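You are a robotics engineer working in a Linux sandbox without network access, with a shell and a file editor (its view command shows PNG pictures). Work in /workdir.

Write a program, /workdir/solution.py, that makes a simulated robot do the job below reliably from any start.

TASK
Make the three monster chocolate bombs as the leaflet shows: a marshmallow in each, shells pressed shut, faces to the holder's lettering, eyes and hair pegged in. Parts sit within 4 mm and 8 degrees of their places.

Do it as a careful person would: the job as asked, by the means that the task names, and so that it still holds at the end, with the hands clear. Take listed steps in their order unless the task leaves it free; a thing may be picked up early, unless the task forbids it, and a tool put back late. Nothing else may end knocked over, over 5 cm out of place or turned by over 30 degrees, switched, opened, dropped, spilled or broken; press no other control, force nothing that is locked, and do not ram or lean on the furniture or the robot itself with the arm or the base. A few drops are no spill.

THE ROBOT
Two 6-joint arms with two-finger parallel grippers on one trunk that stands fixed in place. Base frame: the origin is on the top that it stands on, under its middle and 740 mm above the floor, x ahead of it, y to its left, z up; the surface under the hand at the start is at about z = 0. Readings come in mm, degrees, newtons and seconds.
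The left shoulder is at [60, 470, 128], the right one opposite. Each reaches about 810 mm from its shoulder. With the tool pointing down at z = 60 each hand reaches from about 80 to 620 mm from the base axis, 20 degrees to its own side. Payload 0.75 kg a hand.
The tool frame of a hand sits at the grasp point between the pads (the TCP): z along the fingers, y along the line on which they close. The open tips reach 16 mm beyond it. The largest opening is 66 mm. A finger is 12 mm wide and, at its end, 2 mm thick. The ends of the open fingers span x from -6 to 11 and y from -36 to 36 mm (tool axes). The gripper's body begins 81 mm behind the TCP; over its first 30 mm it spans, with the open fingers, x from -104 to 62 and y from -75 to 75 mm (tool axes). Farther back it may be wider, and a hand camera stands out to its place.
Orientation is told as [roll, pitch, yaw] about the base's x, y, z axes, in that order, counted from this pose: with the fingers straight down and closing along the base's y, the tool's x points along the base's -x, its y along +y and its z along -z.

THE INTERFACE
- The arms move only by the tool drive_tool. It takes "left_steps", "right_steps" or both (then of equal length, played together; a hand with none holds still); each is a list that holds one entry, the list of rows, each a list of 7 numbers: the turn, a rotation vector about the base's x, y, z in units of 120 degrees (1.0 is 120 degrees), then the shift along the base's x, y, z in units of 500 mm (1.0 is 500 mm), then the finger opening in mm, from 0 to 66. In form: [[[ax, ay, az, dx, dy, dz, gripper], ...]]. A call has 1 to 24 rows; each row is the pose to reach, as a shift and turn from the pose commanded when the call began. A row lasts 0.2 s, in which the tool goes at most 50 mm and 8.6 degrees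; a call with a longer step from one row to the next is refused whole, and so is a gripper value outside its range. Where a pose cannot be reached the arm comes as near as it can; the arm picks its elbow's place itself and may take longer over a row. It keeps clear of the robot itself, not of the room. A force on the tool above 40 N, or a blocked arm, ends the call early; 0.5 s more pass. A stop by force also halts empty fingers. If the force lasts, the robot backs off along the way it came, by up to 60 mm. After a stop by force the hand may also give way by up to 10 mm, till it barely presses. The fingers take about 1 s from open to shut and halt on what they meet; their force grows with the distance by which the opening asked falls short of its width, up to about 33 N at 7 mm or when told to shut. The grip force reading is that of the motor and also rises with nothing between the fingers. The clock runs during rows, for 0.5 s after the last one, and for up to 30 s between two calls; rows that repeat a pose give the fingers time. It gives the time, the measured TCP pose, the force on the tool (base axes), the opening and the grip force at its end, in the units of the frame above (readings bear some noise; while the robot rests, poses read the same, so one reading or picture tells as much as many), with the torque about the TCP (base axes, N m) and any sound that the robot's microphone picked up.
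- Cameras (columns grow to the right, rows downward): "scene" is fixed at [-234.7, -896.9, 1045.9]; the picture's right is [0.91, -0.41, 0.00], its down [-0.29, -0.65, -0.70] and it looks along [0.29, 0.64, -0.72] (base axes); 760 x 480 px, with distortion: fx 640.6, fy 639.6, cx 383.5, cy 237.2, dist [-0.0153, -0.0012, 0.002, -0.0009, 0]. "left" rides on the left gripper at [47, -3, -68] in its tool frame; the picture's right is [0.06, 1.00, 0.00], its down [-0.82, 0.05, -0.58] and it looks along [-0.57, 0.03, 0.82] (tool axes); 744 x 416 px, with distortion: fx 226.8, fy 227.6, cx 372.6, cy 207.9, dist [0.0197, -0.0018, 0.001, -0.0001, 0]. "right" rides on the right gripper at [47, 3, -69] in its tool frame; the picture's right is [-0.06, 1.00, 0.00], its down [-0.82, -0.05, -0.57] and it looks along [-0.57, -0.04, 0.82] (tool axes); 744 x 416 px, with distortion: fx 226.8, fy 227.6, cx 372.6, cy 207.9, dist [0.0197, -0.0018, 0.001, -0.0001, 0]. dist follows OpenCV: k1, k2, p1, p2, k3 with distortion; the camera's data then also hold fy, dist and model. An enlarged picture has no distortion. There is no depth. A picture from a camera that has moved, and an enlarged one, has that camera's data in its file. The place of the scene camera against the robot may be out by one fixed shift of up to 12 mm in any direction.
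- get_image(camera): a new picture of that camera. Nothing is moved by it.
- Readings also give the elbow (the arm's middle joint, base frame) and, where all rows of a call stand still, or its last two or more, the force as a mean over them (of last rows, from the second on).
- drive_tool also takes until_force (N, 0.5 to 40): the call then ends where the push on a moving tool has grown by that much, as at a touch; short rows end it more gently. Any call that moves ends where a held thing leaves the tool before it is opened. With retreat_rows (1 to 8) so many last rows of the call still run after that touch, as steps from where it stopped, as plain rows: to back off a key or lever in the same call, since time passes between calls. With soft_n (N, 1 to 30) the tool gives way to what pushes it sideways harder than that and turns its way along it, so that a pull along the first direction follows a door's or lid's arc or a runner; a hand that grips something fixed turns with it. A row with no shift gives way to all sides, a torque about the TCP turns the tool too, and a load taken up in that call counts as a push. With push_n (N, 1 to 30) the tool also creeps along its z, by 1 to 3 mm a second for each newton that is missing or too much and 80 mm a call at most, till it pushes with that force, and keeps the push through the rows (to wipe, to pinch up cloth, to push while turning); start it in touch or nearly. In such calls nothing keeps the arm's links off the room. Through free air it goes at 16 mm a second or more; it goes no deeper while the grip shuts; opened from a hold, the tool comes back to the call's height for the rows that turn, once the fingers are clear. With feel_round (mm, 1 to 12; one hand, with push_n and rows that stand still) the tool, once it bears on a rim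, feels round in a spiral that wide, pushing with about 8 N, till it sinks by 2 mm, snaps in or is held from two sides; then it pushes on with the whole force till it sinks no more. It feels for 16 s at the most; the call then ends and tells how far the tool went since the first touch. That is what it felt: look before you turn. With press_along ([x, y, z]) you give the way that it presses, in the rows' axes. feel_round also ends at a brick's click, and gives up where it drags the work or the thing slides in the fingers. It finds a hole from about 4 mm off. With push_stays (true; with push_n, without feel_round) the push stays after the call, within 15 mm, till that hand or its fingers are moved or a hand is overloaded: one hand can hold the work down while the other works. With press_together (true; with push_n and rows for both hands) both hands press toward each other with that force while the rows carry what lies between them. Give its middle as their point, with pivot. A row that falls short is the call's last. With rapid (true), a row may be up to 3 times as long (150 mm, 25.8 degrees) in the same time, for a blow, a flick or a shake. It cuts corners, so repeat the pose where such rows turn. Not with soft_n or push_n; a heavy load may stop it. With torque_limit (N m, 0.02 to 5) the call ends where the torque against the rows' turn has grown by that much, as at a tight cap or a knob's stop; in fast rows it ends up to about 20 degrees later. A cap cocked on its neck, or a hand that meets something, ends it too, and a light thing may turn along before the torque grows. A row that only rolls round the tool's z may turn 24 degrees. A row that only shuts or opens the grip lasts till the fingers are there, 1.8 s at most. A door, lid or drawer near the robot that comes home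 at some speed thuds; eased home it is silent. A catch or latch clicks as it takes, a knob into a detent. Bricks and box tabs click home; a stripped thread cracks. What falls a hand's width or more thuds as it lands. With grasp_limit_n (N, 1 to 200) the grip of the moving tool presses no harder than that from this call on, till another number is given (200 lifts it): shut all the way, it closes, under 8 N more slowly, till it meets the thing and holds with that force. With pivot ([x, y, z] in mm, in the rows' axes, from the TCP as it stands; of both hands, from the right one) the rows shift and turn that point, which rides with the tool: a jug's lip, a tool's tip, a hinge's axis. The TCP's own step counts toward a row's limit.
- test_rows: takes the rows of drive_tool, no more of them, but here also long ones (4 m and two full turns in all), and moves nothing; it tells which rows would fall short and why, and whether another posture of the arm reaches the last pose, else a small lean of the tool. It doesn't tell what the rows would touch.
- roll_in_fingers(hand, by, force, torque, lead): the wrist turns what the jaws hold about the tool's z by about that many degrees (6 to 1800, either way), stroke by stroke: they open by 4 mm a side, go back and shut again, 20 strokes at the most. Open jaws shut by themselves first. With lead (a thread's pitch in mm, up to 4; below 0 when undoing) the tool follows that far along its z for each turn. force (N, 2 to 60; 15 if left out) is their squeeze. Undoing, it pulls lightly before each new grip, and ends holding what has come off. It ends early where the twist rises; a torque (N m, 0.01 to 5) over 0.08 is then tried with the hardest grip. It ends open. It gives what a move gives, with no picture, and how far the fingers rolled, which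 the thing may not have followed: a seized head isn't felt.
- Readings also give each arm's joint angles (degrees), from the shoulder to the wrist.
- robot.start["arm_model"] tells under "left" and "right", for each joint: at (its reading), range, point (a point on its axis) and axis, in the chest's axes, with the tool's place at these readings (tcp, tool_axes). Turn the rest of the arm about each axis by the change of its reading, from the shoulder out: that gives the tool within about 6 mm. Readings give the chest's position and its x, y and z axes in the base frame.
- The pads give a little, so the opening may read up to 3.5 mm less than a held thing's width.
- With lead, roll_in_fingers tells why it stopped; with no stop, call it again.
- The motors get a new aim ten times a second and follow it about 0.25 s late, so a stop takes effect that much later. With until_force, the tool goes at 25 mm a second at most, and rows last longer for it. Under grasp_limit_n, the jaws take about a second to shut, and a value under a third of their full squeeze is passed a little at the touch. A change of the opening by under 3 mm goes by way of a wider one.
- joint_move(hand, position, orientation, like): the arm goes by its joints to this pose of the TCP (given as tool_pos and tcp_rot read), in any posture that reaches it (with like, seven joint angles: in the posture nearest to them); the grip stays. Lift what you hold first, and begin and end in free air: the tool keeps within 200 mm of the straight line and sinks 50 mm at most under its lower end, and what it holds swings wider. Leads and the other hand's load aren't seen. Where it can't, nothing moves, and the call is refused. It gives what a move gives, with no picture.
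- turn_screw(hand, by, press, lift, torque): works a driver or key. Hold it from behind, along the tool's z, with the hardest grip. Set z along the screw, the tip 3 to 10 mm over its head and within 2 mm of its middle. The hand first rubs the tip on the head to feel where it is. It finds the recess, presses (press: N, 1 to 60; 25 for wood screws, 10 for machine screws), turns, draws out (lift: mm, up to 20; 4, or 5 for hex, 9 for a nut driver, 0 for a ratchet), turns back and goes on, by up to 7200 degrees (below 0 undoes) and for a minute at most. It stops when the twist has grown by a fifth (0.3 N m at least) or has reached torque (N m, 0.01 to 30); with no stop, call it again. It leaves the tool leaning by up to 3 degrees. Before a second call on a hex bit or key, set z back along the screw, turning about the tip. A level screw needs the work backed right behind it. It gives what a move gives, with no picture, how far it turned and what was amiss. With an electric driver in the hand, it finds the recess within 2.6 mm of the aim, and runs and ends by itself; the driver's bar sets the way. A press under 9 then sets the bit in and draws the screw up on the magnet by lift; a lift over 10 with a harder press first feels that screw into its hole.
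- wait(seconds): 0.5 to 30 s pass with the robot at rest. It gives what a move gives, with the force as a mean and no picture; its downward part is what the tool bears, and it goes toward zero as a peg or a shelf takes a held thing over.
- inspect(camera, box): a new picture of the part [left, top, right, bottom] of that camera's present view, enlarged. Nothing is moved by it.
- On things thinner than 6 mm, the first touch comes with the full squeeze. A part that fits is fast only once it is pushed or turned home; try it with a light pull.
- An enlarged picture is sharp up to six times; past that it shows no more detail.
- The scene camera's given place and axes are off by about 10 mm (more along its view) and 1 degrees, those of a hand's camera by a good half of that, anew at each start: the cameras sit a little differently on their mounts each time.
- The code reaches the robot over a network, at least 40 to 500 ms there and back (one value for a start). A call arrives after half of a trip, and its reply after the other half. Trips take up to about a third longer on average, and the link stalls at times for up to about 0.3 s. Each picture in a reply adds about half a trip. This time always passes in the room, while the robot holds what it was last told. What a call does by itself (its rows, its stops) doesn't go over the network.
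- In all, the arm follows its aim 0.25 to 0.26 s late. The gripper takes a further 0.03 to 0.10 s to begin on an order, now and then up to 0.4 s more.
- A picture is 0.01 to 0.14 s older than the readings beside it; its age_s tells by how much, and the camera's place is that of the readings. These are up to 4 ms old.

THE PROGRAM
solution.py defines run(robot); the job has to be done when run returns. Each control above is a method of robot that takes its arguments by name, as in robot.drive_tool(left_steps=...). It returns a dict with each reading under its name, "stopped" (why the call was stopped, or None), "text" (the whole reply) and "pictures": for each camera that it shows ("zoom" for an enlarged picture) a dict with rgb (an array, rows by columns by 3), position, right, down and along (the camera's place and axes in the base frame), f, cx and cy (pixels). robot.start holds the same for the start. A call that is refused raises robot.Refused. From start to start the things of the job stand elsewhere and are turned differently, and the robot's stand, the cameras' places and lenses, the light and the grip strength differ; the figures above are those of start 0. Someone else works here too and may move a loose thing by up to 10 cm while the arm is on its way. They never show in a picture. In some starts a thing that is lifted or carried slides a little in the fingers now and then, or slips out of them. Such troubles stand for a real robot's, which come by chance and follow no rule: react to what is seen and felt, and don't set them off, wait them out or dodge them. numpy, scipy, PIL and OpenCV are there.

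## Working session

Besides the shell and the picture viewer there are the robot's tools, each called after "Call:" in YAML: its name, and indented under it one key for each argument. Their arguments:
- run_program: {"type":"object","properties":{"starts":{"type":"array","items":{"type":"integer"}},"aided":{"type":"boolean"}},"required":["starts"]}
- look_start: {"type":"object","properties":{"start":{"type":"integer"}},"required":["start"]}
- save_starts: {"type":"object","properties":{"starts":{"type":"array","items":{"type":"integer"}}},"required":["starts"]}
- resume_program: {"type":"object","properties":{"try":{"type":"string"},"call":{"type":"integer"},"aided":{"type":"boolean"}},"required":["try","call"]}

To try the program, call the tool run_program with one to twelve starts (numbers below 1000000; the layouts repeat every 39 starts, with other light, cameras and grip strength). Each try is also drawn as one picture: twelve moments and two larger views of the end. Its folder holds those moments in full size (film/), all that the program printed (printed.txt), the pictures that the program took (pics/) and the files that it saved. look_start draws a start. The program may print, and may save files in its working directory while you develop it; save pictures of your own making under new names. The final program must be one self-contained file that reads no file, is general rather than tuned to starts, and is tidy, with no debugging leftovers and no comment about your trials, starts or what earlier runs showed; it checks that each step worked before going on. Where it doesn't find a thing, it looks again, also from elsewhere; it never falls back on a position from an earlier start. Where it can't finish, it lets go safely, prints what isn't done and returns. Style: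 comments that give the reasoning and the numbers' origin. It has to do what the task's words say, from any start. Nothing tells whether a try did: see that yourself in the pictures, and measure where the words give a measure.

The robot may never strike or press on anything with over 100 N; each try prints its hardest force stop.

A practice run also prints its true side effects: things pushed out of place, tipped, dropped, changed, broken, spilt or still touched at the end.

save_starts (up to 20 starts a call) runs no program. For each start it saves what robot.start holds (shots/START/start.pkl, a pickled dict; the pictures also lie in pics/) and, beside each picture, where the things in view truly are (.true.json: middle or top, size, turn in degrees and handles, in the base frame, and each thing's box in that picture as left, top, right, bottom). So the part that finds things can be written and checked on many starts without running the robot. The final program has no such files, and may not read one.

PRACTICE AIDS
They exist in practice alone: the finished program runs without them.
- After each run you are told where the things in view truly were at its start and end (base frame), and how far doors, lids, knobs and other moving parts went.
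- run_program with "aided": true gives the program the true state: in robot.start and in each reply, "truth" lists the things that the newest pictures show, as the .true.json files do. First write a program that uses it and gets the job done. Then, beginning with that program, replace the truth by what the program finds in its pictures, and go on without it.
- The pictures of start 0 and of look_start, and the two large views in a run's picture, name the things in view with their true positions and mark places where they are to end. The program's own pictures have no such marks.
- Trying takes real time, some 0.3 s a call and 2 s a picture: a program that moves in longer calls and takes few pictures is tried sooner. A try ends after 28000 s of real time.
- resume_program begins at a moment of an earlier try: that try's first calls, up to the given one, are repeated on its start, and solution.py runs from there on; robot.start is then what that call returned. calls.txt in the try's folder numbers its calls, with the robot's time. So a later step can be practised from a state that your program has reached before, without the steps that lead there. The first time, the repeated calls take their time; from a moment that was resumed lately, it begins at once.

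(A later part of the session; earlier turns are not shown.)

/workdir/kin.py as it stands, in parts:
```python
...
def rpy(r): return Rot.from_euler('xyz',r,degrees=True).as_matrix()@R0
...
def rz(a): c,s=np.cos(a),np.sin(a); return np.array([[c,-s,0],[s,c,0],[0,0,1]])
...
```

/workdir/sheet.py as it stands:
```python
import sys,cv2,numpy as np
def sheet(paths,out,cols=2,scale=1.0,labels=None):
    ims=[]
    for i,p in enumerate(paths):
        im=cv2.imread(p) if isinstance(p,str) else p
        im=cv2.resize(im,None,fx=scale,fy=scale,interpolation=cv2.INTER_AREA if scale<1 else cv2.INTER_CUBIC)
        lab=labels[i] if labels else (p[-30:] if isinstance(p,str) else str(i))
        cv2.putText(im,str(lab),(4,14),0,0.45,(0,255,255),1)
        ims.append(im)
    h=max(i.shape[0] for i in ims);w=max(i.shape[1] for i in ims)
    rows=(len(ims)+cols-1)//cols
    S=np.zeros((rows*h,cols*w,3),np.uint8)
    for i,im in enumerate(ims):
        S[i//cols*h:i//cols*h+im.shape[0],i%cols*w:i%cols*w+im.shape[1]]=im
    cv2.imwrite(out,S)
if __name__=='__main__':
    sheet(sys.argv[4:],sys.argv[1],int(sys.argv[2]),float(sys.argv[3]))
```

View /workdir/v/s1.png

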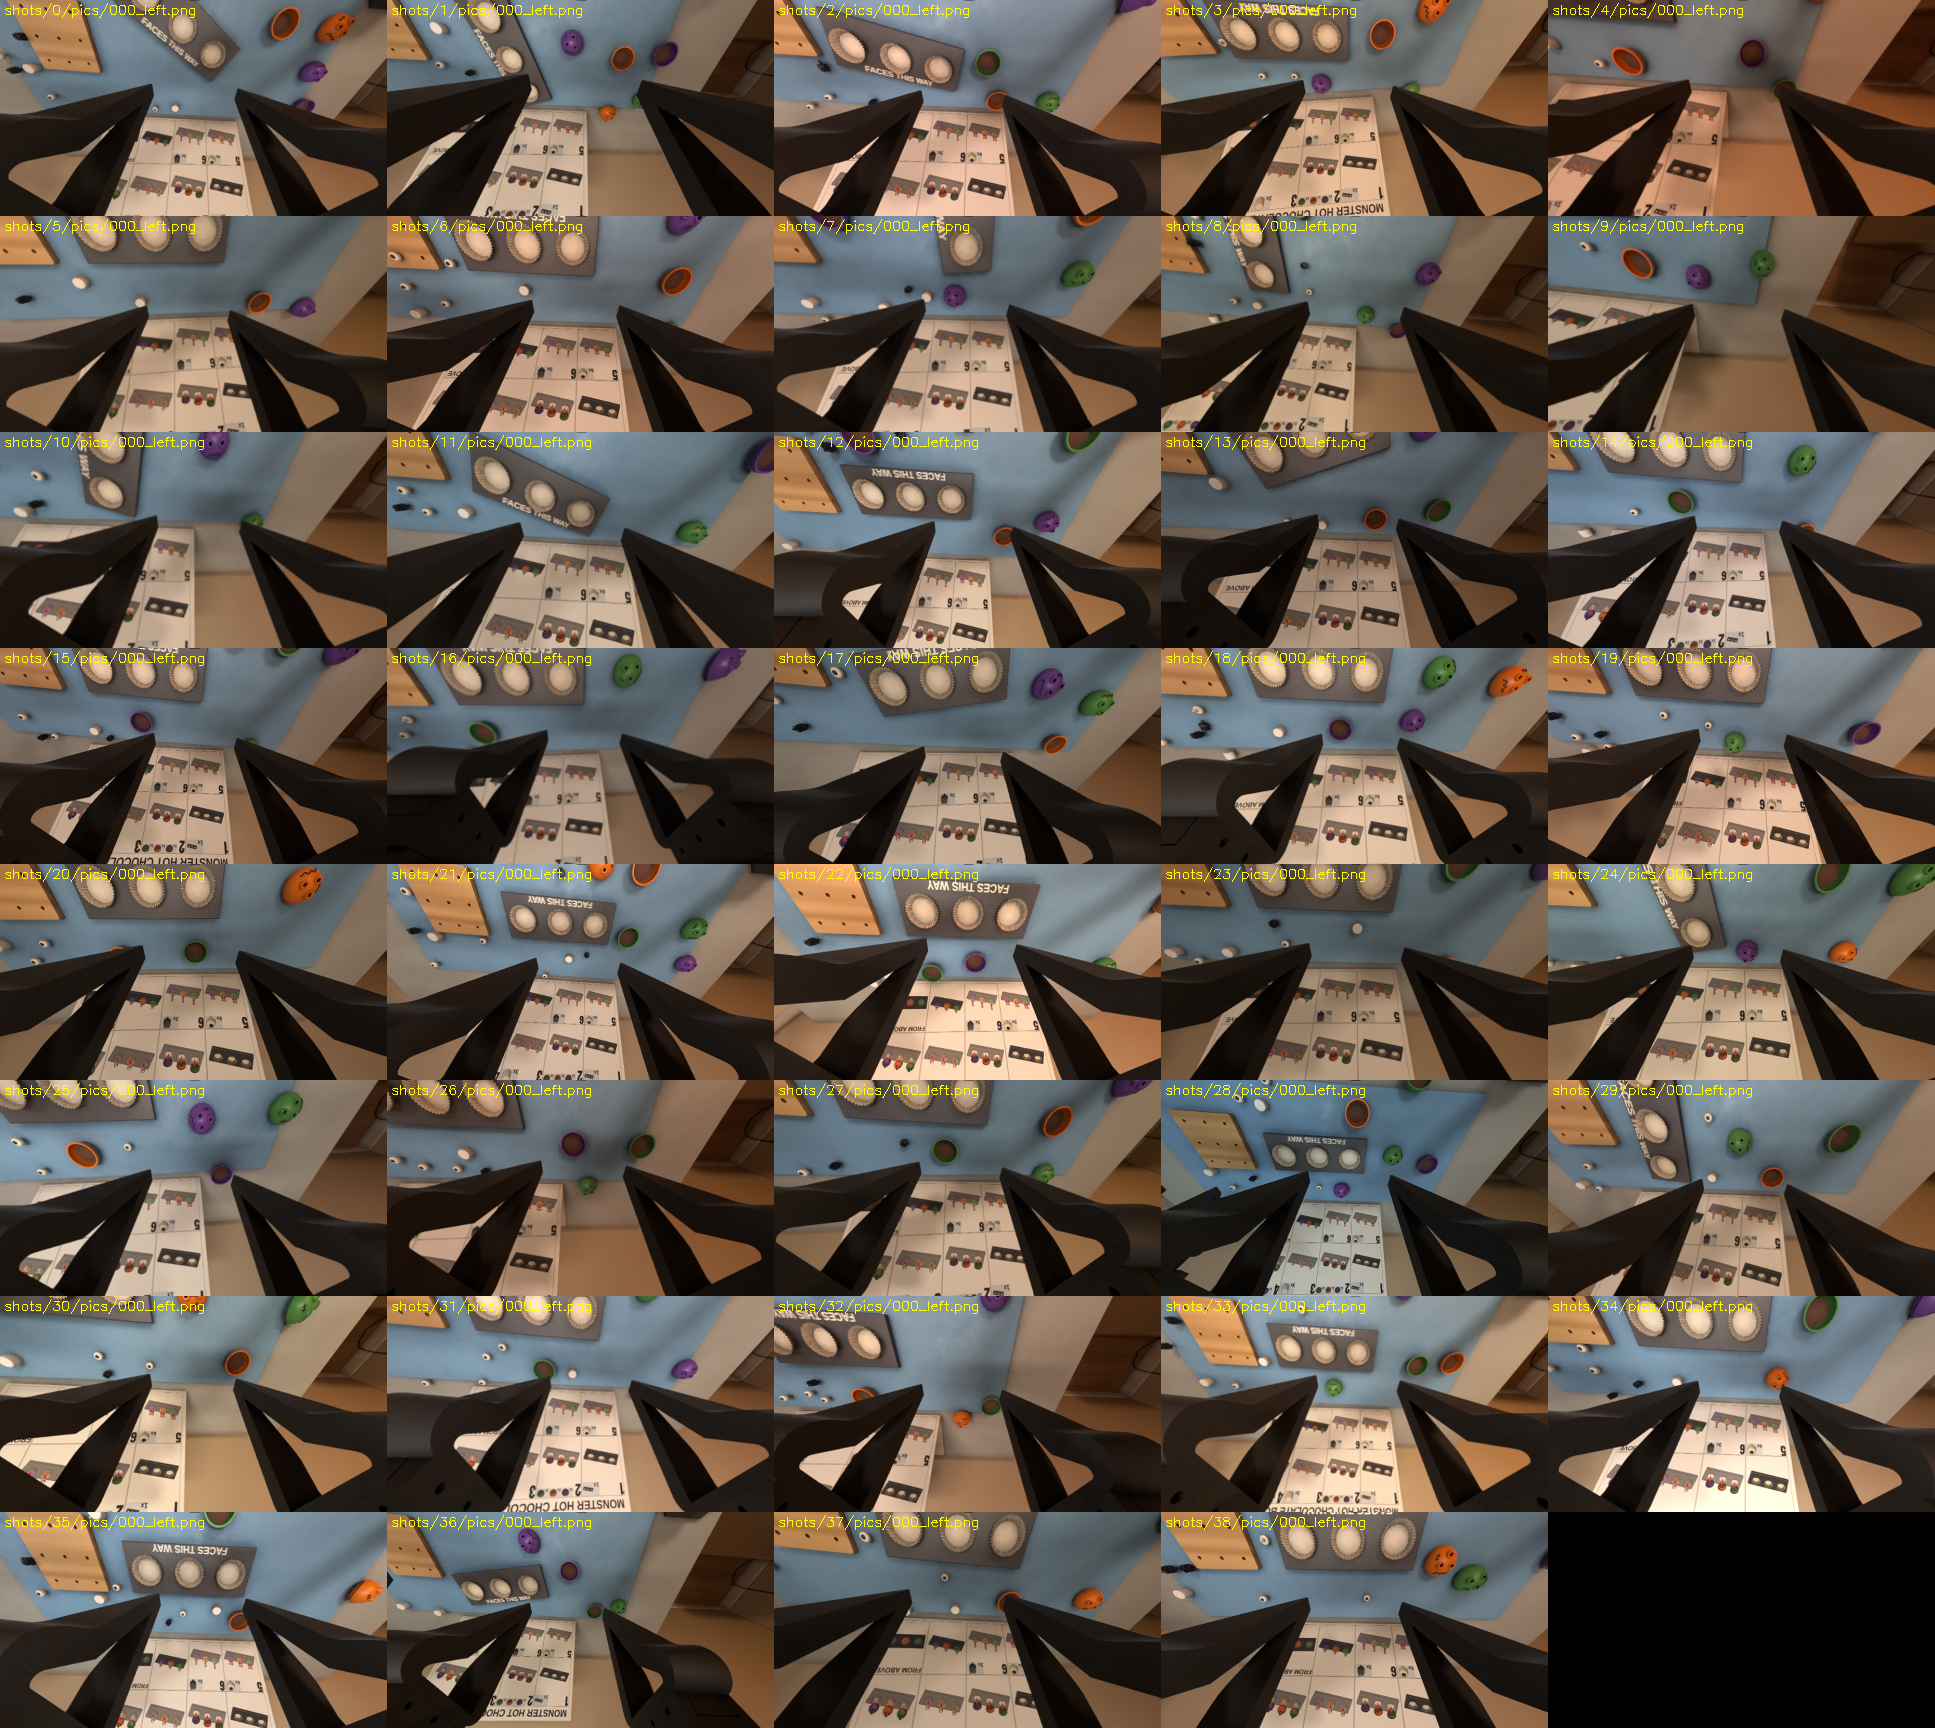

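```bash
cd /workdir; cat > t2.py <<'E'
import pickle,cv2
from kin import *
np.set_printoptions(precision=1,suppress=True,linewidth=200)
ims=[]
for st in range(39):
  d=pickle.load(open(f'shots/{st}/start.pkl','rb'))
  o=[]
  for h in ('left','right'):
    p=d['pictures'][h]; Rt=rpy(d[h+'_tcp_rot']); Rc=np.array([p['right'],p['down'],p['along']]).T
    c=Rt.T@(p['position']-d[h+'_tool_pos']); M=Rt.T@Rc
    o.append((c,Rot.from_matrix(M@rz(-np.pi/2)).as_euler('xyz',degrees=True)))
    if h=='left' and st%3==0:
        im=p['rgb'][:,:,::-1].copy()
        for y in (-33,33):
            for x in (-6,0,6):
                q=M.T@(np.array([x,y,16])-c); cv2.circle(im,(int(p['cx']+p['f']*q[0]/q[2]),int(p['cy']+p['f']*q[1]/q[2])),2,(0,255,0),-1)
        ims.append(im[100:300,220:520])
  print(st,*o[0],*o[1],p['f'],p['cx'],p['cy'],p['rgb'].shape[:2],np.array(d['left_tool_pos']),np.array(d['right_tool_pos']))
from sheet import sheet
sheet(ims,'v/s1.png',5,1.2)
E
python3 t2.py
```

```text
0 [ 46.6  -3.  -68.2] [ -0.1 -35.2  -3.3] [ 46.9   3.6 -68.4] [  0.  -35.1   3.5] 226.8 372.6 207.9 (416, 744) [286.2  38.4 259.5] [ 363.8 -204.7  224.3]
1 [ 47.2  -3.5 -68.2] [ -0.1 -35.1  -3.3] [ 46.4   2.7 -68.4] [  0.  -35.1   3.5] 226.8 372.6 207.9 (416, 744) [302.6 183.1 285.4] [ 330.6 -120.8  223.2]
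2 [ 46.2  -2.9 -68.3] [ -0.1 -35.1  -3.5] [ 47.5   3.4 -68.3] [ -0.  -35.1   3.3] 226.8 372.6 207.9 (416, 744) [326.9 134.1 223.8] [ 325.5 -134.1  223.4]
3 [ 47.6  -3.4 -68. ] [  0.  -35.1  -3.4] [ 46.4   2.7 -68.3] [  0.1 -35.1   3.4] 226.8 372.6 207.9 (416, 744) [333.5 115.9 265.9] [ 318.5 -150.5  223.8]
4 [ 47.3  -2.2 -68.2] [  0.1 -35.   -3.5] [ 47.2   2.2 -68.5] [  0.1 -35.1   3.4] 226.8 372.6 207.9 (416, 744) [373.8 269.2 224.1] [283.6 -44.1 247.9]
5 [ 46.9  -2.  -68.5] [  0.1 -35.   -3.5] [ 47.6   2.5 -68.1] [  0.1 -35.1   3.3] 226.8 372.6 207.9 (416, 744) [347.4  55.9 221.3] [ 305.5 -286.5  306.5]
6 [ 46.2  -2.8 -68.4] [  0.  -35.1  -3.4] [ 47.8   3.2 -68.4] [  0.  -35.1   3.4] 226.8 372.6 207.9 (416, 744) [336.3 105.9 222. ] [ 367.5 -197.6  223.6]
7 [ 46.1  -2.5 -68.3] [ -0.1 -35.2  -3.4] [ 47.6   3.3 -68.1] [ -0.  -35.3   3.4] 226.8 372.6 207.9 (416, 744) [336.3 105.5 223.5] [ 327.  -130.7  223.7]
8 [ 47.8  -2.8 -68.1] [  0.1 -35.1  -3.5] [ 46.4   2.5 -68.3] [  0.1 -35.    3.3] 226.8 372.6 207.9 (416, 744) [300.  187.8 283.2] [345.3 -67.2 248.6]
9 [ 47.1  -3.7 -68.3] [  0.  -35.2  -3.5] [ 46.9   3.4 -68.4] [ -0.  -35.2   3.4] 226.8 372.6 207.9 (416, 744) [372.  344.8 247.4] [ 394.9 -469.2  202.3]
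10 [ 47.5  -3.1 -68.1] [  0.1 -35.2  -3.4] [ 46.5   2.6 -68.5] [  0.1 -35.1   3.4] 226.8 372.6 207.9 (416, 744) [365.7 201.1 224.3] [275.  -84.2 271. ]
11 [ 47.5  -2.4 -68.2] [ -0.  -35.2  -3.4] [ 46.9   2.3 -68.3] [ -0.  -35.2   3.4] 226.8 372.6 207.9 (416, 744) [344.4  76.5 223.3] [ 288.5 -205.   286.8]
12 [ 46.5  -3.1 -68.3] [  0.1 -35.1  -3.5] [ 47.3   3.2 -68.3] [  0.  -35.1   3.4] 226.8 372.6 207.9 (416, 744) [325.4 136.8 222.8] [274.1 -88.7 264.9]
13 [ 47.7  -2.7 -68.2] [  0.  -35.1  -3.5] [ 46.7   2.7 -68. ] [ -0.  -35.1   3.4] 226.8 372.6 207.9 (416, 744) [341.1  89.4 222.7] [ 322.  -144.9  262. ]
14 [ 46.9  -3.2 -68.3] [  0.1 -35.1  -3.4] [ 46.9   3.9 -68.3] [  0.1 -35.    3.4] 226.8 372.6 207.9 (416, 744) [332.2 120.4 244.5] [ 308.3 -172.7  272.2]
15 [ 46.7  -3.3 -68.1] [  0.1 -35.1  -3.5] [ 47.    3.4 -68.4] [  0.1 -35.1   3.4] 226.8 372.6 207.9 (416, 744) [331.9 121.2 264.1] [ 313.1 -162.3  223.5]
16 [ 47.3  -3.3 -68.3] [  0.1 -35.1  -3.4] [ 46.6   2.7 -68.4] [  0.  -35.1   3.5] 226.8 372.6 207.9 (416, 744) [330.2 124.2 222.4] [ 350.  -227.3  223.5]
17 [ 47.4  -3.4 -68.1] [  0.  -35.1  -3.5] [ 46.9   3.  -68.2] [  0.  -35.1   3.3] 226.8 372.6 207.9 (416, 744) [348.5  53.4 222.2] [ 285.7 -209.4  288.5]
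18 [ 47.5  -2.9 -68.1] [ -0.1 -35.2  -3.4] [ 46.4   2.3 -68.3] [ -0.1 -35.2   3.5] 226.8 372.6 207.9 (416, 744) [346.6  63.6 221.9] [ 289.5 -203.5  290. ]
19 [ 47.1  -2.8 -68.1] [ -0.  -35.1  -3.5] [ 47.6   2.6 -68.5] [ -0.  -35.1   3.4] 226.8 372.6 207.9 (416, 744) [339.2  95.6 221.9] [ 267.  -107.9  275.6]
20 [ 46.4  -2.6 -68.1] [ -0.  -35.2  -3.4] [ 47.7   3.  -68.3] [  0.  -35.2   3.5] 226.8 372.6 207.9 (416, 744) [343.   79.7 221.5] [ 316.3 -274.   276.5]
21 [ 46.5  -3.3 -68.3] [ -0.  -35.1  -3.4] [ 46.9   3.  -68.4] [ -0.  -35.1   3.5] 226.8 372.6 207.9 (416, 744) [285.2  46.4 272.5] [ 296.5 -192.4  278.6]
22 [ 48.   -2.9 -68.3] [  0.1 -35.1  -3.5] [ 46.7   2.1 -68.5] [  0.1 -35.1   3.4] 226.8 372.6 207.9 (416, 744) [288.    3.6 221.2] [ 283.4 -213.3  317.8]
23 [ 46.5  -2.7 -67.9] [ -0.1 -35.1  -3.5] [ 47.6   3.3 -68.2] [ -0.1 -35.1   3.4] 226.8 372.6 207.9 (416, 744) [346.4  67.3 221.6] [ 282.7 -213.   318.2]
24 [ 47.5  -2.9 -68.1] [ -0.1 -35.1  -3.4] [ 46.8   2.8 -68.4] [ -0.  -35.    3.5] 226.8 372.6 207.9 (416, 744) [341.8  85.1 222.5] [ 362.  -206.7  224.9]
25 [ 47.5  -2.8 -68.2] [ -0.  -35.1  -3.4] [ 46.9   2.2 -68.1] [  0.  -35.1   3.4] 226.8 372.6 207.9 (416, 744) [366.6 199.6 222.6] [278.9 -70.1 271. ]
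26 [ 47.7  -3.4 -68.1] [ -0.  -35.1  -3.4] [ 46.7   2.5 -68.1] [  0.1 -35.1   3.3] 226.8 372.6 207.9 (416, 744) [337.6 246.5 223.9] [286.4 -22.3 221.6]
27 [ 47.3  -3.4 -68.3] [  0.  -35.2  -3.5] [ 46.4   2.7 -67.8] [ -0.1 -35.1   3.5] 226.8 372.6 207.9 (416, 744) [345.3  69.7 221.4] [ 314.  -277.5  306.5]
28 [ 47.3  -3.1 -68.2] [ -0.  -35.2  -3.4] [ 46.8   3.  -68.3] [ -0.1 -35.2   3.5] 226.8 372.6 207.9 (416, 744) [272.   98.4 276.2] [ 331.  -120.7  222.5]
29 [ 47.3  -3.2 -68.3] [ -0.  -35.1  -3.4] [ 46.3   2.8 -68.4] [ -0.  -35.1   3.5] 226.8 372.6 207.9 (416, 744) [332.  119.9 223.4] [ 317.9 -151.3  223.8]
30 [ 48.   -3.  -68.2] [ -0.1 -35.1  -3.3] [ 46.4   2.9 -68.3] [ -0.1 -35.1   3.5] 226.8 372.6 207.9 (416, 744) [364.2 204.9 223.4] [ 331.4 -117.5  222.1]
31 [ 47.1  -2.1 -68.2] [  0.  -35.1  -3.3] [ 47.7   2.3 -68.2] [  0.  -35.1   3.5] 226.8 372.6 207.9 (416, 744) [339.8  95.2 253.4] [ 297.3 -191.7  280.3]
32 [ 46.7  -2.9 -68.2] [  0.1 -35.1  -3.5] [ 47.5   3.  -68.3] [  0.  -35.1   3.5] 226.8 372.6 207.9 (416, 744) [365.3 291.4 224. ] [344.8 -67.5 221.4]
33 [ 46.9  -3.3 -68.2] [  0.2 -35.2  -3.5] [ 46.8   3.3 -68.4] [  0.1 -35.1   3.4] 226.8 372.6 207.9 (416, 744) [276.7  85.  279.3] [ 360.2 -211.   223.7]
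34 [ 47.4  -3.4 -68.2] [  0.  -35.1  -3.5] [ 46.4   2.9 -68.4] [ -0.  -35.2   3.5] 226.8 372.6 207.9 (416, 744) [340.9  90.8 221.8] [ 365.4 -201.3  223.1]
35 [ 46.5  -2.8 -68.3] [ -0.  -35.2  -3.4] [ 46.8   3.4 -67.6] [ -0.1 -35.2   3.4] 226.8 372.6 207.9 (416, 744) [287.5  21.1 221.4] [ 267.6 -231.7  320.6]
36 [ 44.9  -2.1 -65.5] [ -0.1 -35.1  -3.4] [ 47.7   2.2 -68.3] [ -0.1 -35.1   3.5] 226.8 372.6 207.9 (416, 744) [286.3 209.1 311.1] [281.4 -55.6 246. ]
37 [ 47.1  -2.2 -68.2] [ -0.  -35.2  -3.4] [ 47.6   2.5 -68.3] [ -0.1 -35.1   3.5] 226.8 372.6 207.9 (416, 744) [287.7  10.5 221.4] [ 359.  -298.9  282.5]
38 [ 46.3  -2.4 -68.3] [ -0.1 -35.1  -3.4] [ 47.8   2.9 -68.2] [ -0.1 -35.1   3.4] 226.8 372.6 207.9 (416, 744) [287.   24.5 220.9] [ 364.1 -391.6  286.4]
```

View /workdir/v/s1.png

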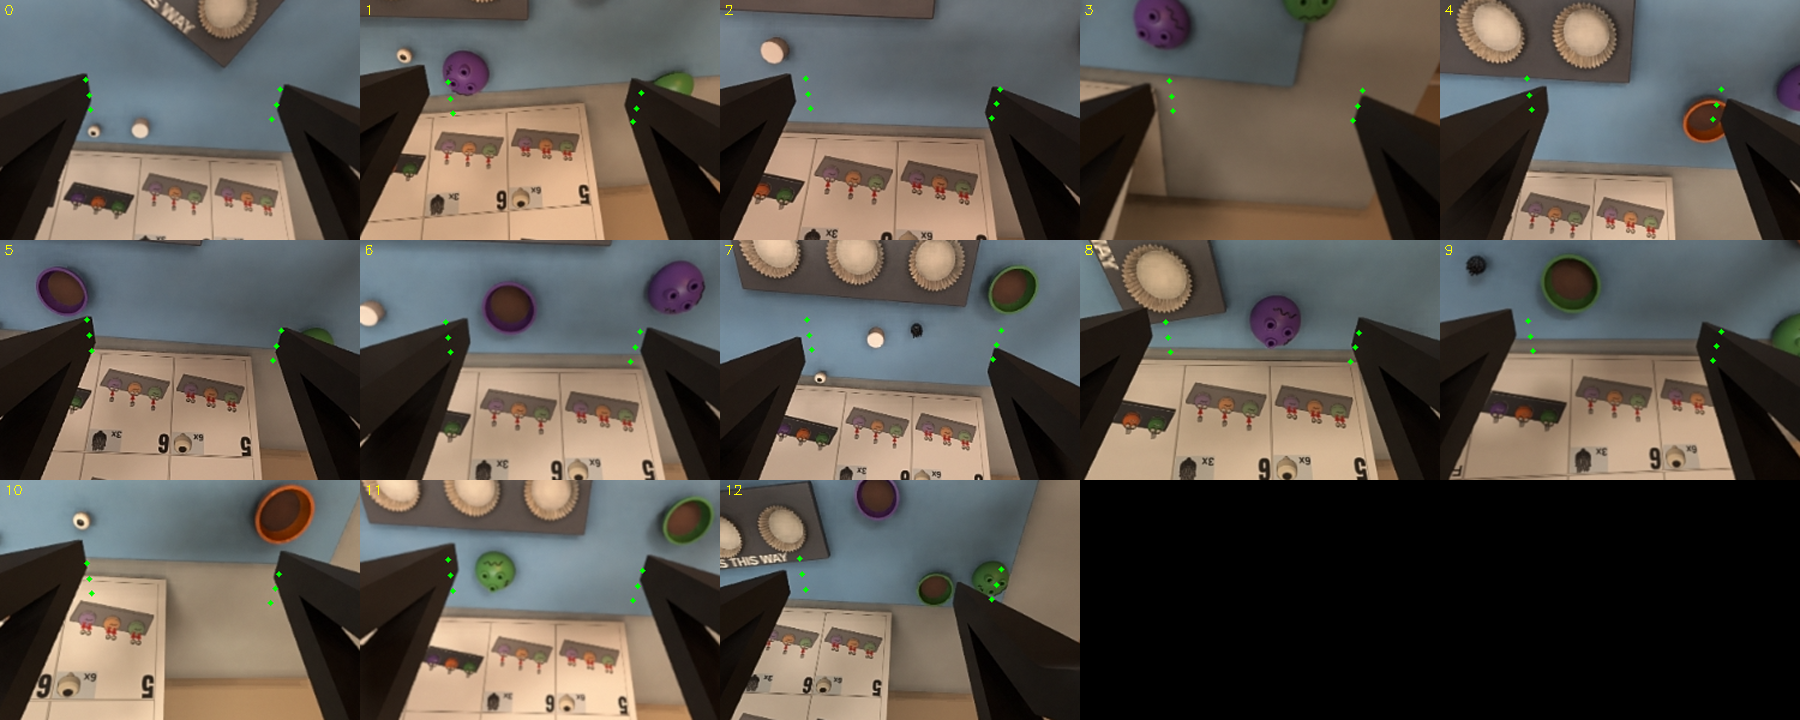

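```bash
cd /workdir; cat > lib1.py <<'E'
import numpy as np, cv2, time, pickle, os
from scipy.spatial.transform import Rotation as Rot
np.set_printoptions(precision=2,suppress=True,linewidth=200)
R0=np.diag([-1.,1,-1])
def rpy(r): return Rot.from_euler('xyz',r,degrees=True).as_matrix()@R0
def rx(a): a=np.radians(a);c,s=np.cos(a),np.sin(a); return np.array([[1,0,0],[0,c,-s],[0,s,c]])
def ry(a): a=np.radians(a);c,s=np.cos(a),np.sin(a); return np.array([[c,0,s],[0,1,0],[-s,0,c]])
def rz(a): a=np.radians(a);c,s=np.cos(a),np.sin(a); return np.array([[c,-s,0],[s,c,0],[0,0,1]])
def tool(yaw,pitch=0): return rz(yaw)@ry(pitch)@R0
class K:
    def __init__(s,h):
        s.s=-1 if h=='left' else 1; s.o=np.array([60,-470*s.s,128.]); s.u=np.array([59.5,0,300]); s.l=300; s.t=199.85
    def fk(s,q):
        A=rz(s.s*q[0]); F=A@ry(q[1]+q[2]); R=F@rz(s.s*q[3])@ry(q[4])@rz(s.s*q[5])
        return s.o+A@ry(q[1])@s.u+F[:,2]*s.l+R[:,2]*s.t,R
    def ik(s,p,R):
        w=p-R[:,2]*s.t-s.o; a=np.degrees(np.arctan2(w[1],w[0])); r=np.hypot(w[0],w[1]); d=np.linalg.norm(w); U=np.linalg.norm(s.u)
        if d>U+s.l-1: return None
        t=np.degrees(np.arctan2(r,w[2])); q2=t-np.degrees(np.arccos((U*U+d*d-s.l**2)/(2*U*d))+np.arctan2(s.u[0],s.u[2]))
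        f=t+np.degrees(np.arccos((s.l**2+d*d-U*U)/(2*s.l*d)))
        M=(rz(a)@ry(f)).T@R
        return np.array([s.s*a,q2,f-q2,s.s*np.degrees(np.arctan2(M[1,2],M[0,2])),np.degrees(np.arccos(M[2,2])),s.s*np.degrees(np.arctan2(M[2,1],-M[2,0]))])
    def ok(s,q): return q is not None and -100<q[1]<68 and 18<q[2]<170 and abs(q[3])<100 and 15<q[4]<122 and abs(q[5])<168
class A:
    def __init__(s,robot):
        s.r=robot; s.last=robot.start; s.g={h:s.last[h+'_finger_gap'] for h in('left','right')}; s.log=[]
        s.g={h:66 if g>60 else 0 for h,g in s.g.items()}
        s.k={h:K(h) for h in s.g}; s.cmd={h:s.pose(h) for h in s.g}; s.n=0; s.f=open('notes.txt','w')
    def say(s,*a): print(*a,file=s.f,flush=True)
    def pose(s,h): return np.array(s.last[h+'_tool_pos'],float),rpy(s.last[h+'_tcp_rot'])
    def q(s,h): return s.k[h].ik(*s.pose(h))
    def qc(s,h): return s.k[h].ik(*s.cmd[h])
    def call(s,name,tag=None,**k):
        t=time.time(); r=getattr(s.r,name)(**k); s.n+=1
        if 'left_tool_pos' in r: s.last=r
        s.dt=time.time()-t
        s.log.append(dict(name=name,kw=k,tag=tag,dt=s.dt,r={a:b for a,b in r.items() if a!='pictures'},pics=r.get('pictures',{}),q={h:s.q(h) for h in s.g},qc={h:s.qc(h) for h in s.g},gap={h:s.last[h+'_finger_gap'] for h in s.g}))
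        return r
    def rows(s,h,Q,g=None,**k):
        if g is not None: s.g[h]=g
        for i in range(0,len(Q),24):
            p0,Rc=s.cmd[h]; rows=[]
            for q in Q[i:i+24]:
                p,R=s.k[h].fk(q); rows.append([float(x) for x in [*Rot.from_matrix(R@Rc.T).as_rotvec(degrees=True)/120,*(p-p0)/500,s.g[h]]])
            s.cmd[h]=(p,R)
            r=s.call('drive_tool',**{h+'_steps':[rows]},**k)
            if r['stopped']: s.say('stopped',r['stopped']); break
        return r
    def jgo(s,h,q,hold=0,**k):
        q0=s.qc(h)
        for n in range(1,80):
            Q=[q0+(q-q0)*i/n for i in range(n+1)]; P=[s.k[h].fk(x) for x in Q]
            if all(np.linalg.norm(a[0]-b[0])<45 and Rot.from_matrix(a[1]@b[1].T).magnitude()<np.radians(8.3) for a,b in zip(P,P[1:])): break
        return s.rows(h,Q[1:]+[q]*hold,**k)
    def go(s,h,p,R,**k): return s.jgo(h,s.k[h].ik(np.array(p,float),R),**k)
    def zoom(s,h,b,tag=None): return s.call('inspect',tag,camera=h,box=[int(x) for x in b])
    def pic(s,h,tag=None): return s.call('get_image',tag,camera=h)
    def camp(s,h):
        p,R=s.pose(h); sg=1 if h=='left' else -1
        return p+R@np.array([47,-3*sg,-68.3]), R@np.array([[.06*sg,.998,0],[-.816,.049*sg,-.576],[-.575,.035*sg,.817]]).T
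    def look(s,h,X,z=4,tag=None):
        c,Rc=s.camp(h); d=Rc.T@(np.array(X)-c); u=372.6+226.8*d[0]/d[2]; v=207.9+226.8*d[1]/d[2]
        w,hh=372/z,208/z; u=np.clip(u,w,744-w); v=np.clip(v,hh,416-hh)
        return s.zoom(h,[u-w,v-hh,u+w,v+hh],tag)
    def save(s): pickle.dump(s.log,open('log.pkl','wb'))
E
cat > body.py <<'E'
def run(robot):
    a=A(robot); rng=np.random.default_rng(1)
    H=np.array([t['centre'] for t in robot.start['truth'] if 'holder' in t['name']][0])
    home={'left':([260,400,230],tool(0)),'right':([260,-400,230],tool(0))}
    for h in home: a.go(h,*home[h])
    for h in home:
        for g in (66,40,15):
            a.jgo(h,a.qc(h),g=g,hold=3)
            a.zoom(h,[230,110,530,278],'finger'); a.pic(h,'fingerfull')
        a.jgo(h,a.qc(h),g=66)
        n=0; sg=1 if h=='left' else -1
        while n<22:
            yaw=-55*sg+rng.uniform(-150,150); pitch=rng.uniform(-25,35); R=tool(yaw,pitch)@rx(rng.uniform(-10,10))
            c=H+np.array([0,0,rng.uniform(170,250)])+rz(yaw)@np.array([rng.uniform(-30,30)+3.6*min(pitch-10,10),rng.uniform(-70,70),0])
            p=c-R@np.array([47,0,-68])
            q=a.k[h].ik(p,R)
            if not a.k[h].ok(q) or p[2]<120 or p[0]>380 or p[0]<170: continue
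            a.jgo(h,q,hold=1); a.pic(h,'holder'); n+=1
        for P in ([300,-20*sg,150],[250,330*sg,150]):
            a.go(h,P,tool(-30*sg))
            q0=a.qc(h)
            for i in range(25):
                a.jgo(h,q0+rng.normal(size=6)*rng.choice([.4,1,2]),tag='fric',hold=int(rng.choice([0,0,2])))
            a.call('wait','wait',seconds=5)
        a.go(h,*home[h])
    a.save()
E
cat lib1.py body.py > solution.py
```

```text
(no output)
```

Call:
run_program:
  starts: [36,5]
  aided: true

```text
start 36: the program ran to its end; ended at 339 s after 228 calls; force stops 0; side effects: none; picture: runs/007_start36/film.png
truly, at the start (base frame, mm): case holder middle [357.0, -11.0, 26.0], turned 100.0 degrees; green bottom shell middle [422.0, 281.0, 24.0], turned 169.0 degrees; large marshmallow middle [461.0, -250.0, 22.0], turned -143.0 degrees; pegged candy eye middle [141.0, -311.0, 21.0], turned -24.0 degrees; pegged candy eye middle [234.0, -440.0, 7.0], turned 178.0 degrees; hair tuft middle [80.0, -4.0, 7.0], turned 131.0 degrees; orange bottom shell middle [106.0, 92.0, 12.0], turned 152.0 degrees; large marshmallow middle [114.0, -221.0, 11.0], turned -90.0 degrees; pegged candy eye middle [170.0, -168.0, 21.0], turned 120.0 degrees; pegged candy eye middle [171.0, -228.0, 21.0], turned 57.0 degrees; hair tuft middle [111.0, -132.0, 12.0], turned -55.0 degrees; purple bottom shell middle [297.0, 193.0, 24.0], turned 60.0 degrees; large marshmallow middle [443.0, -350.0, 22.0], turned 75.0 degrees; pegged candy eye middle [106.0, 29.0, 9.0], turned 7.0 degrees; pegged candy eye middle [460.0, -18.0, 21.0], turned 17.0 degrees; hair tuft middle [200.0, -332.0, 24.0], turned 45.0 degrees
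truly, at the end (base frame, mm): case holder middle [357.0, -11.0, 26.0], turned 100.0 degrees; green bottom shell middle [422.0, 281.0, 24.0], turned 169.0 degrees; large marshmallow middle [461.0, -250.0, 22.0], turned -143.0 degrees; pegged candy eye middle [141.0, -311.0, 21.0], turned -24.0 degrees; pegged candy eye middle [234.0, -440.0, 7.0], turned 178.0 degrees; hair tuft middle [80.0, -4.0, 7.0], turned 131.0 degrees; orange bottom shell middle [106.0, 92.0, 12.0], turned 152.0 degrees; large marshmallow middle [114.0, -221.0, 11.0], turned -90.0 degrees; pegged candy eye middle [170.0, -168.0, 21.0], turned 120.0 degrees; pegged candy eye middle [171.0, -228.0, 21.0], turned 57.0 degrees; hair tuft middle [111.0, -132.0, 12.0], turned -55.0 degrees; purple bottom shell middle [297.0, 193.0, 24.0], turned 60.0 degrees; large marshmallow middle [443.0, -350.0, 22.0], turned 75.0 degrees; pegged candy eye middle [106.0, 29.0, 9.0], turned 7.0 degrees; pegged candy eye middle [460.0, -18.0, 21.0], turned 17.0 degrees; hair tuft middle [200.0, -332.0, 24.0], turned 45.0 degrees

start 5: the program ran to its end; ended at 353 s after 235 calls; force stops 0; side effects: none; picture: runs/007_start5/film.png
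truly, at the start (base frame, mm): case holder middle [290.0, 8.0, 26.0], turned -90.0 degrees; green bottom shell middle [181.0, 285.0, 24.0], turned 159.0 degrees; large marshmallow middle [204.0, -7.0, 22.0], turned -67.0 degrees; pegged candy eye middle [191.0, 71.0, 21.0], turned -88.0 degrees; pegged candy eye middle [194.0, -310.0, 21.0], turned 32.0 degrees; hair tuft middle [406.0, -275.0, 24.0], turned 43.0 degrees; orange bottom shell middle [430.0, 239.0, 24.0], turned -64.0 degrees; large marshmallow middle [421.0, -48.0, 22.0], turned -40.0 degrees; pegged candy eye middle [321.0, -336.0, 21.0], turned -62.0 degrees; pegged candy eye middle [136.0, -130.0, 21.0], turned -105.0 degrees; hair tuft middle [195.0, -119.0, 24.0], turned 9.0 degrees; purple bottom shell middle [148.0, 135.0, 24.0], turned 85.0 degrees; large marshmallow middle [374.0, -152.0, 22.0], turned 132.0 degrees; pegged candy eye middle [412.0, -365.0, 21.0], turned -120.0 degrees; pegged candy eye middle [126.0, -221.0, 9.0], turned -147.0 degrees; hair tuft middle [65.0, -272.0, 7.0], turned 83.0 degrees
truly, at the end (base frame, mm): case holder middle [290.0, 8.0, 26.0], turned -90.0 degrees; green bottom shell middle [181.0, 285.0, 24.0], turned 159.0 degrees; large marshmallow middle [204.0, -7.0, 22.0], turned -67.0 degrees; pegged candy eye middle [191.0, 71.0, 21.0], turned -88.0 degrees; pegged candy eye middle [194.0, -310.0, 21.0], turned 32.0 degrees; hair tuft middle [406.0, -275.0, 24.0], turned 43.0 degrees; orange bottom shell middle [430.0, 239.0, 24.0], turned -64.0 degrees; large marshmallow middle [421.0, -48.0, 22.0], turned -40.0 degrees; pegged candy eye middle [321.0, -336.0, 21.0], turned -62.0 degrees; pegged candy eye middle [136.0, -130.0, 21.0], turned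 -105.0 degrees; hair tuft middle [195.0, -119.0, 24.0], turned 9.0 degrees; purple bottom shell middle [148.0, 135.0, 24.0], turned 85.0 degrees; large marshmallow middle [374.0, -152.0, 22.0], turned 132.0 degrees; pegged candy eye middle [412.0, -365.0, 21.0], turned -120.0 degrees; pegged candy eye middle [126.0, -221.0, 9.0], turned -147.0 degrees; hair tuft middle [65.0, -272.0, 7.0], turned 83.0 degrees
```

```bash
cd /workdir; ls -d runs/*; cat runs/00[78]*/notes.txt; ls -la --time-style=full-iso runs/00[78]*/{solution.py,log.pkl}
```

```text
runs/002_start1
runs/004_start9
runs/005_start9
runs/006_start2
runs/007_start36
runs/007_start5
-rw-r--r-- 1 agent agent 53061112 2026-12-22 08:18:17.189584640 +0000 runs/007_start36/log.pkl
-rw-r--r-- 1 agent agent     5363 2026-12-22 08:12:54.708212318 +0000 runs/007_start36/solution.py
-rw-r--r-- 1 agent agent 53101745 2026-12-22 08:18:24.197584936 +0000 runs/007_start5/log.pkl
-rw-r--r-- 1 agent agent     5363 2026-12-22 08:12:54.611470318 +0000 runs/007_start5/solution.py
```

```bash
cd /workdir; df -h . | tail -1; cat > t3.py <<'E'
import pickle,numpy as np,sys
from lib1 import *
for run in ['007_start36','007_start5']:
    L=pickle.load(open(f'runs/{run}/log.pkl','rb'))
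    for nm in ('get_image','inspect','wait'): print(nm,np.mean([e['dt'] for e in L if e['name']==nm]))
    D=[(len(list(e['kw'].values())[0][0]),e['dt'],e['r']['clock']) for e in L if e['name']=='drive_tool']
    D=np.array(D); print('rows->real',np.polyfit(D[:,0],D[:,1],1),D[:,0].sum())
    for h in ('left','right'):
        E=[e for e in L if h+'_steps' in e['kw'] or e['name']=='wait']
        prev=None; rec=[]
        for e in E:
            if prev is not None and e['tag']=='fric': rec.append((e['qc'][h]-prev['q'][h],e['qc'][h]-e['q'][h],e['q'][h]))
            prev=e
        rec=np.array(rec)
        for part in (rec[:25],rec[25:]):
            out=[]
            for j in range(6):
                x,y=part[:,0,j],part[:,1,j]
                from scipy.optimize import least_squares
                f=lambda p:np.clip(x,p[0],p[1])-y
                s=least_squares(f,[y.min()*.9,y.max()*.9],loss='soft_l1',f_scale=.05); out.append(f'[{s.x[0]:.2f} {s.x[1]:.2f}]~{s.fun.std():.2f}')
            print(run,h,part[0,2].round(),*out)
        np.save(f'v/fr_{run}_{h}.npy',rec)
import cv2
S=np.full((4*300,6*300,3),255,np.uint8)
for r,(run,h) in enumerate([(a,b) for a in ['007_start36','007_start5'] for b in ('left','right')]):
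    rec=np.load(f'v/fr_{run}_{h}.npy')
    for j in range(6):
        ox,oy=j*300+150,r*300+150
        cv2.line(S,(ox-140,oy),(ox+140,oy),(0,0,0));cv2.line(S,(ox,oy-140),(ox,oy+140),(0,0,0));cv2.line(S,(ox-35,oy+100),(ox+35,oy-100),(200,200,200))
        for i,(x,y,_) in enumerate(rec): cv2.circle(S,(int(ox+np.clip(x[j],-4,4)*35),int(oy-y[j]*100)),3,(0,0,255) if i<25 else (255,0,0),-1)
cv2.imwrite('v/s1.png',S)
E
python3 t3.py
```

```text
/dev/vda        252G  1.7G   80G   3% /
get_image 1.3977346849441528
inspect 1.1946229537328084
wait 3.1036811470985413
rows->real [0.13 0.61] 978.0
007_start36 left [64. 43. 41.  0. 98. 34.] [-0.23 0.27]~0.17 [-0.55 1.27]~0.17 [-3.20 -2.11]~0.44 [-0.40 -0.06]~0.15 [1.27 1.59]~0.33 [-0.34 0.19]~0.18
007_start36 left [ 36. -23. 128.   2.  77.   5.] [0.08 0.90]~0.30 [0.36 1.26]~0.17 [-0.73 0.04]~0.16 [-0.85 -0.51]~0.16 [-0.72 -0.50]~0.12 [0.27 0.99]~0.33
007_start36 right [63. 42. 40.  0. 97. 34.] [0.09 0.36]~0.18 [-0.86 1.64]~0.25 [-2.82 -1.86]~0.76 [-0.85 -0.56]~0.12 [0.90 1.16]~0.52 [-0.17 0.44]~0.19
007_start36 right [ 36. -22. 126.   1.  76.   5.] [0.95 1.59]~0.26 [0.63 1.42]~0.25 [-0.05 0.74]~0.17 [-1.35 -1.10]~0.17 [-1.70 -1.34]~0.22 [1.11 1.93]~0.29
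get_image 1.3074606609344483
inspect 1.1201741298039753
wait 2.952725052833557
rows->real [0.12 0.62] 1120.0
007_start5 left [63. 42. 40. -1. 97. 34.] [0.07 0.37]~0.13 [-0.80 1.60]~0.36 [-3.35 0.28]~1.20 [-0.77 -0.49]~0.10 [-0.05 1.27]~0.60 [-0.12 0.42]~0.14
007_start5 left [ 37. -21. 125.   3.  77.   5.] [1.00 1.53]~0.22 [0.63 1.81]~0.24 [-0.20 1.02]~0.27 [-1.40 -1.05]~0.11 [-1.83 -1.54]~0.26 [1.14 1.74]~0.28
007_start5 right [64. 43. 40.  1. 98. 34.] [-0.42 0.29]~0.16 [-0.82 0.87]~0.25 [-2.33 -0.78]~0.65 [-0.20 0.09]~0.11 [0.59 1.25]~0.45 [-0.27 0.34]~0.12
007_start5 right [ 36. -23. 126.   2.  75.   7.] [0.16 0.99]~0.24 [0.38 0.99]~0.16 [-0.87 0.16]~0.19 [-0.55 -0.42]~0.12 [-0.66 -0.31]~0.18 [0.43 1.19]~0.25
```

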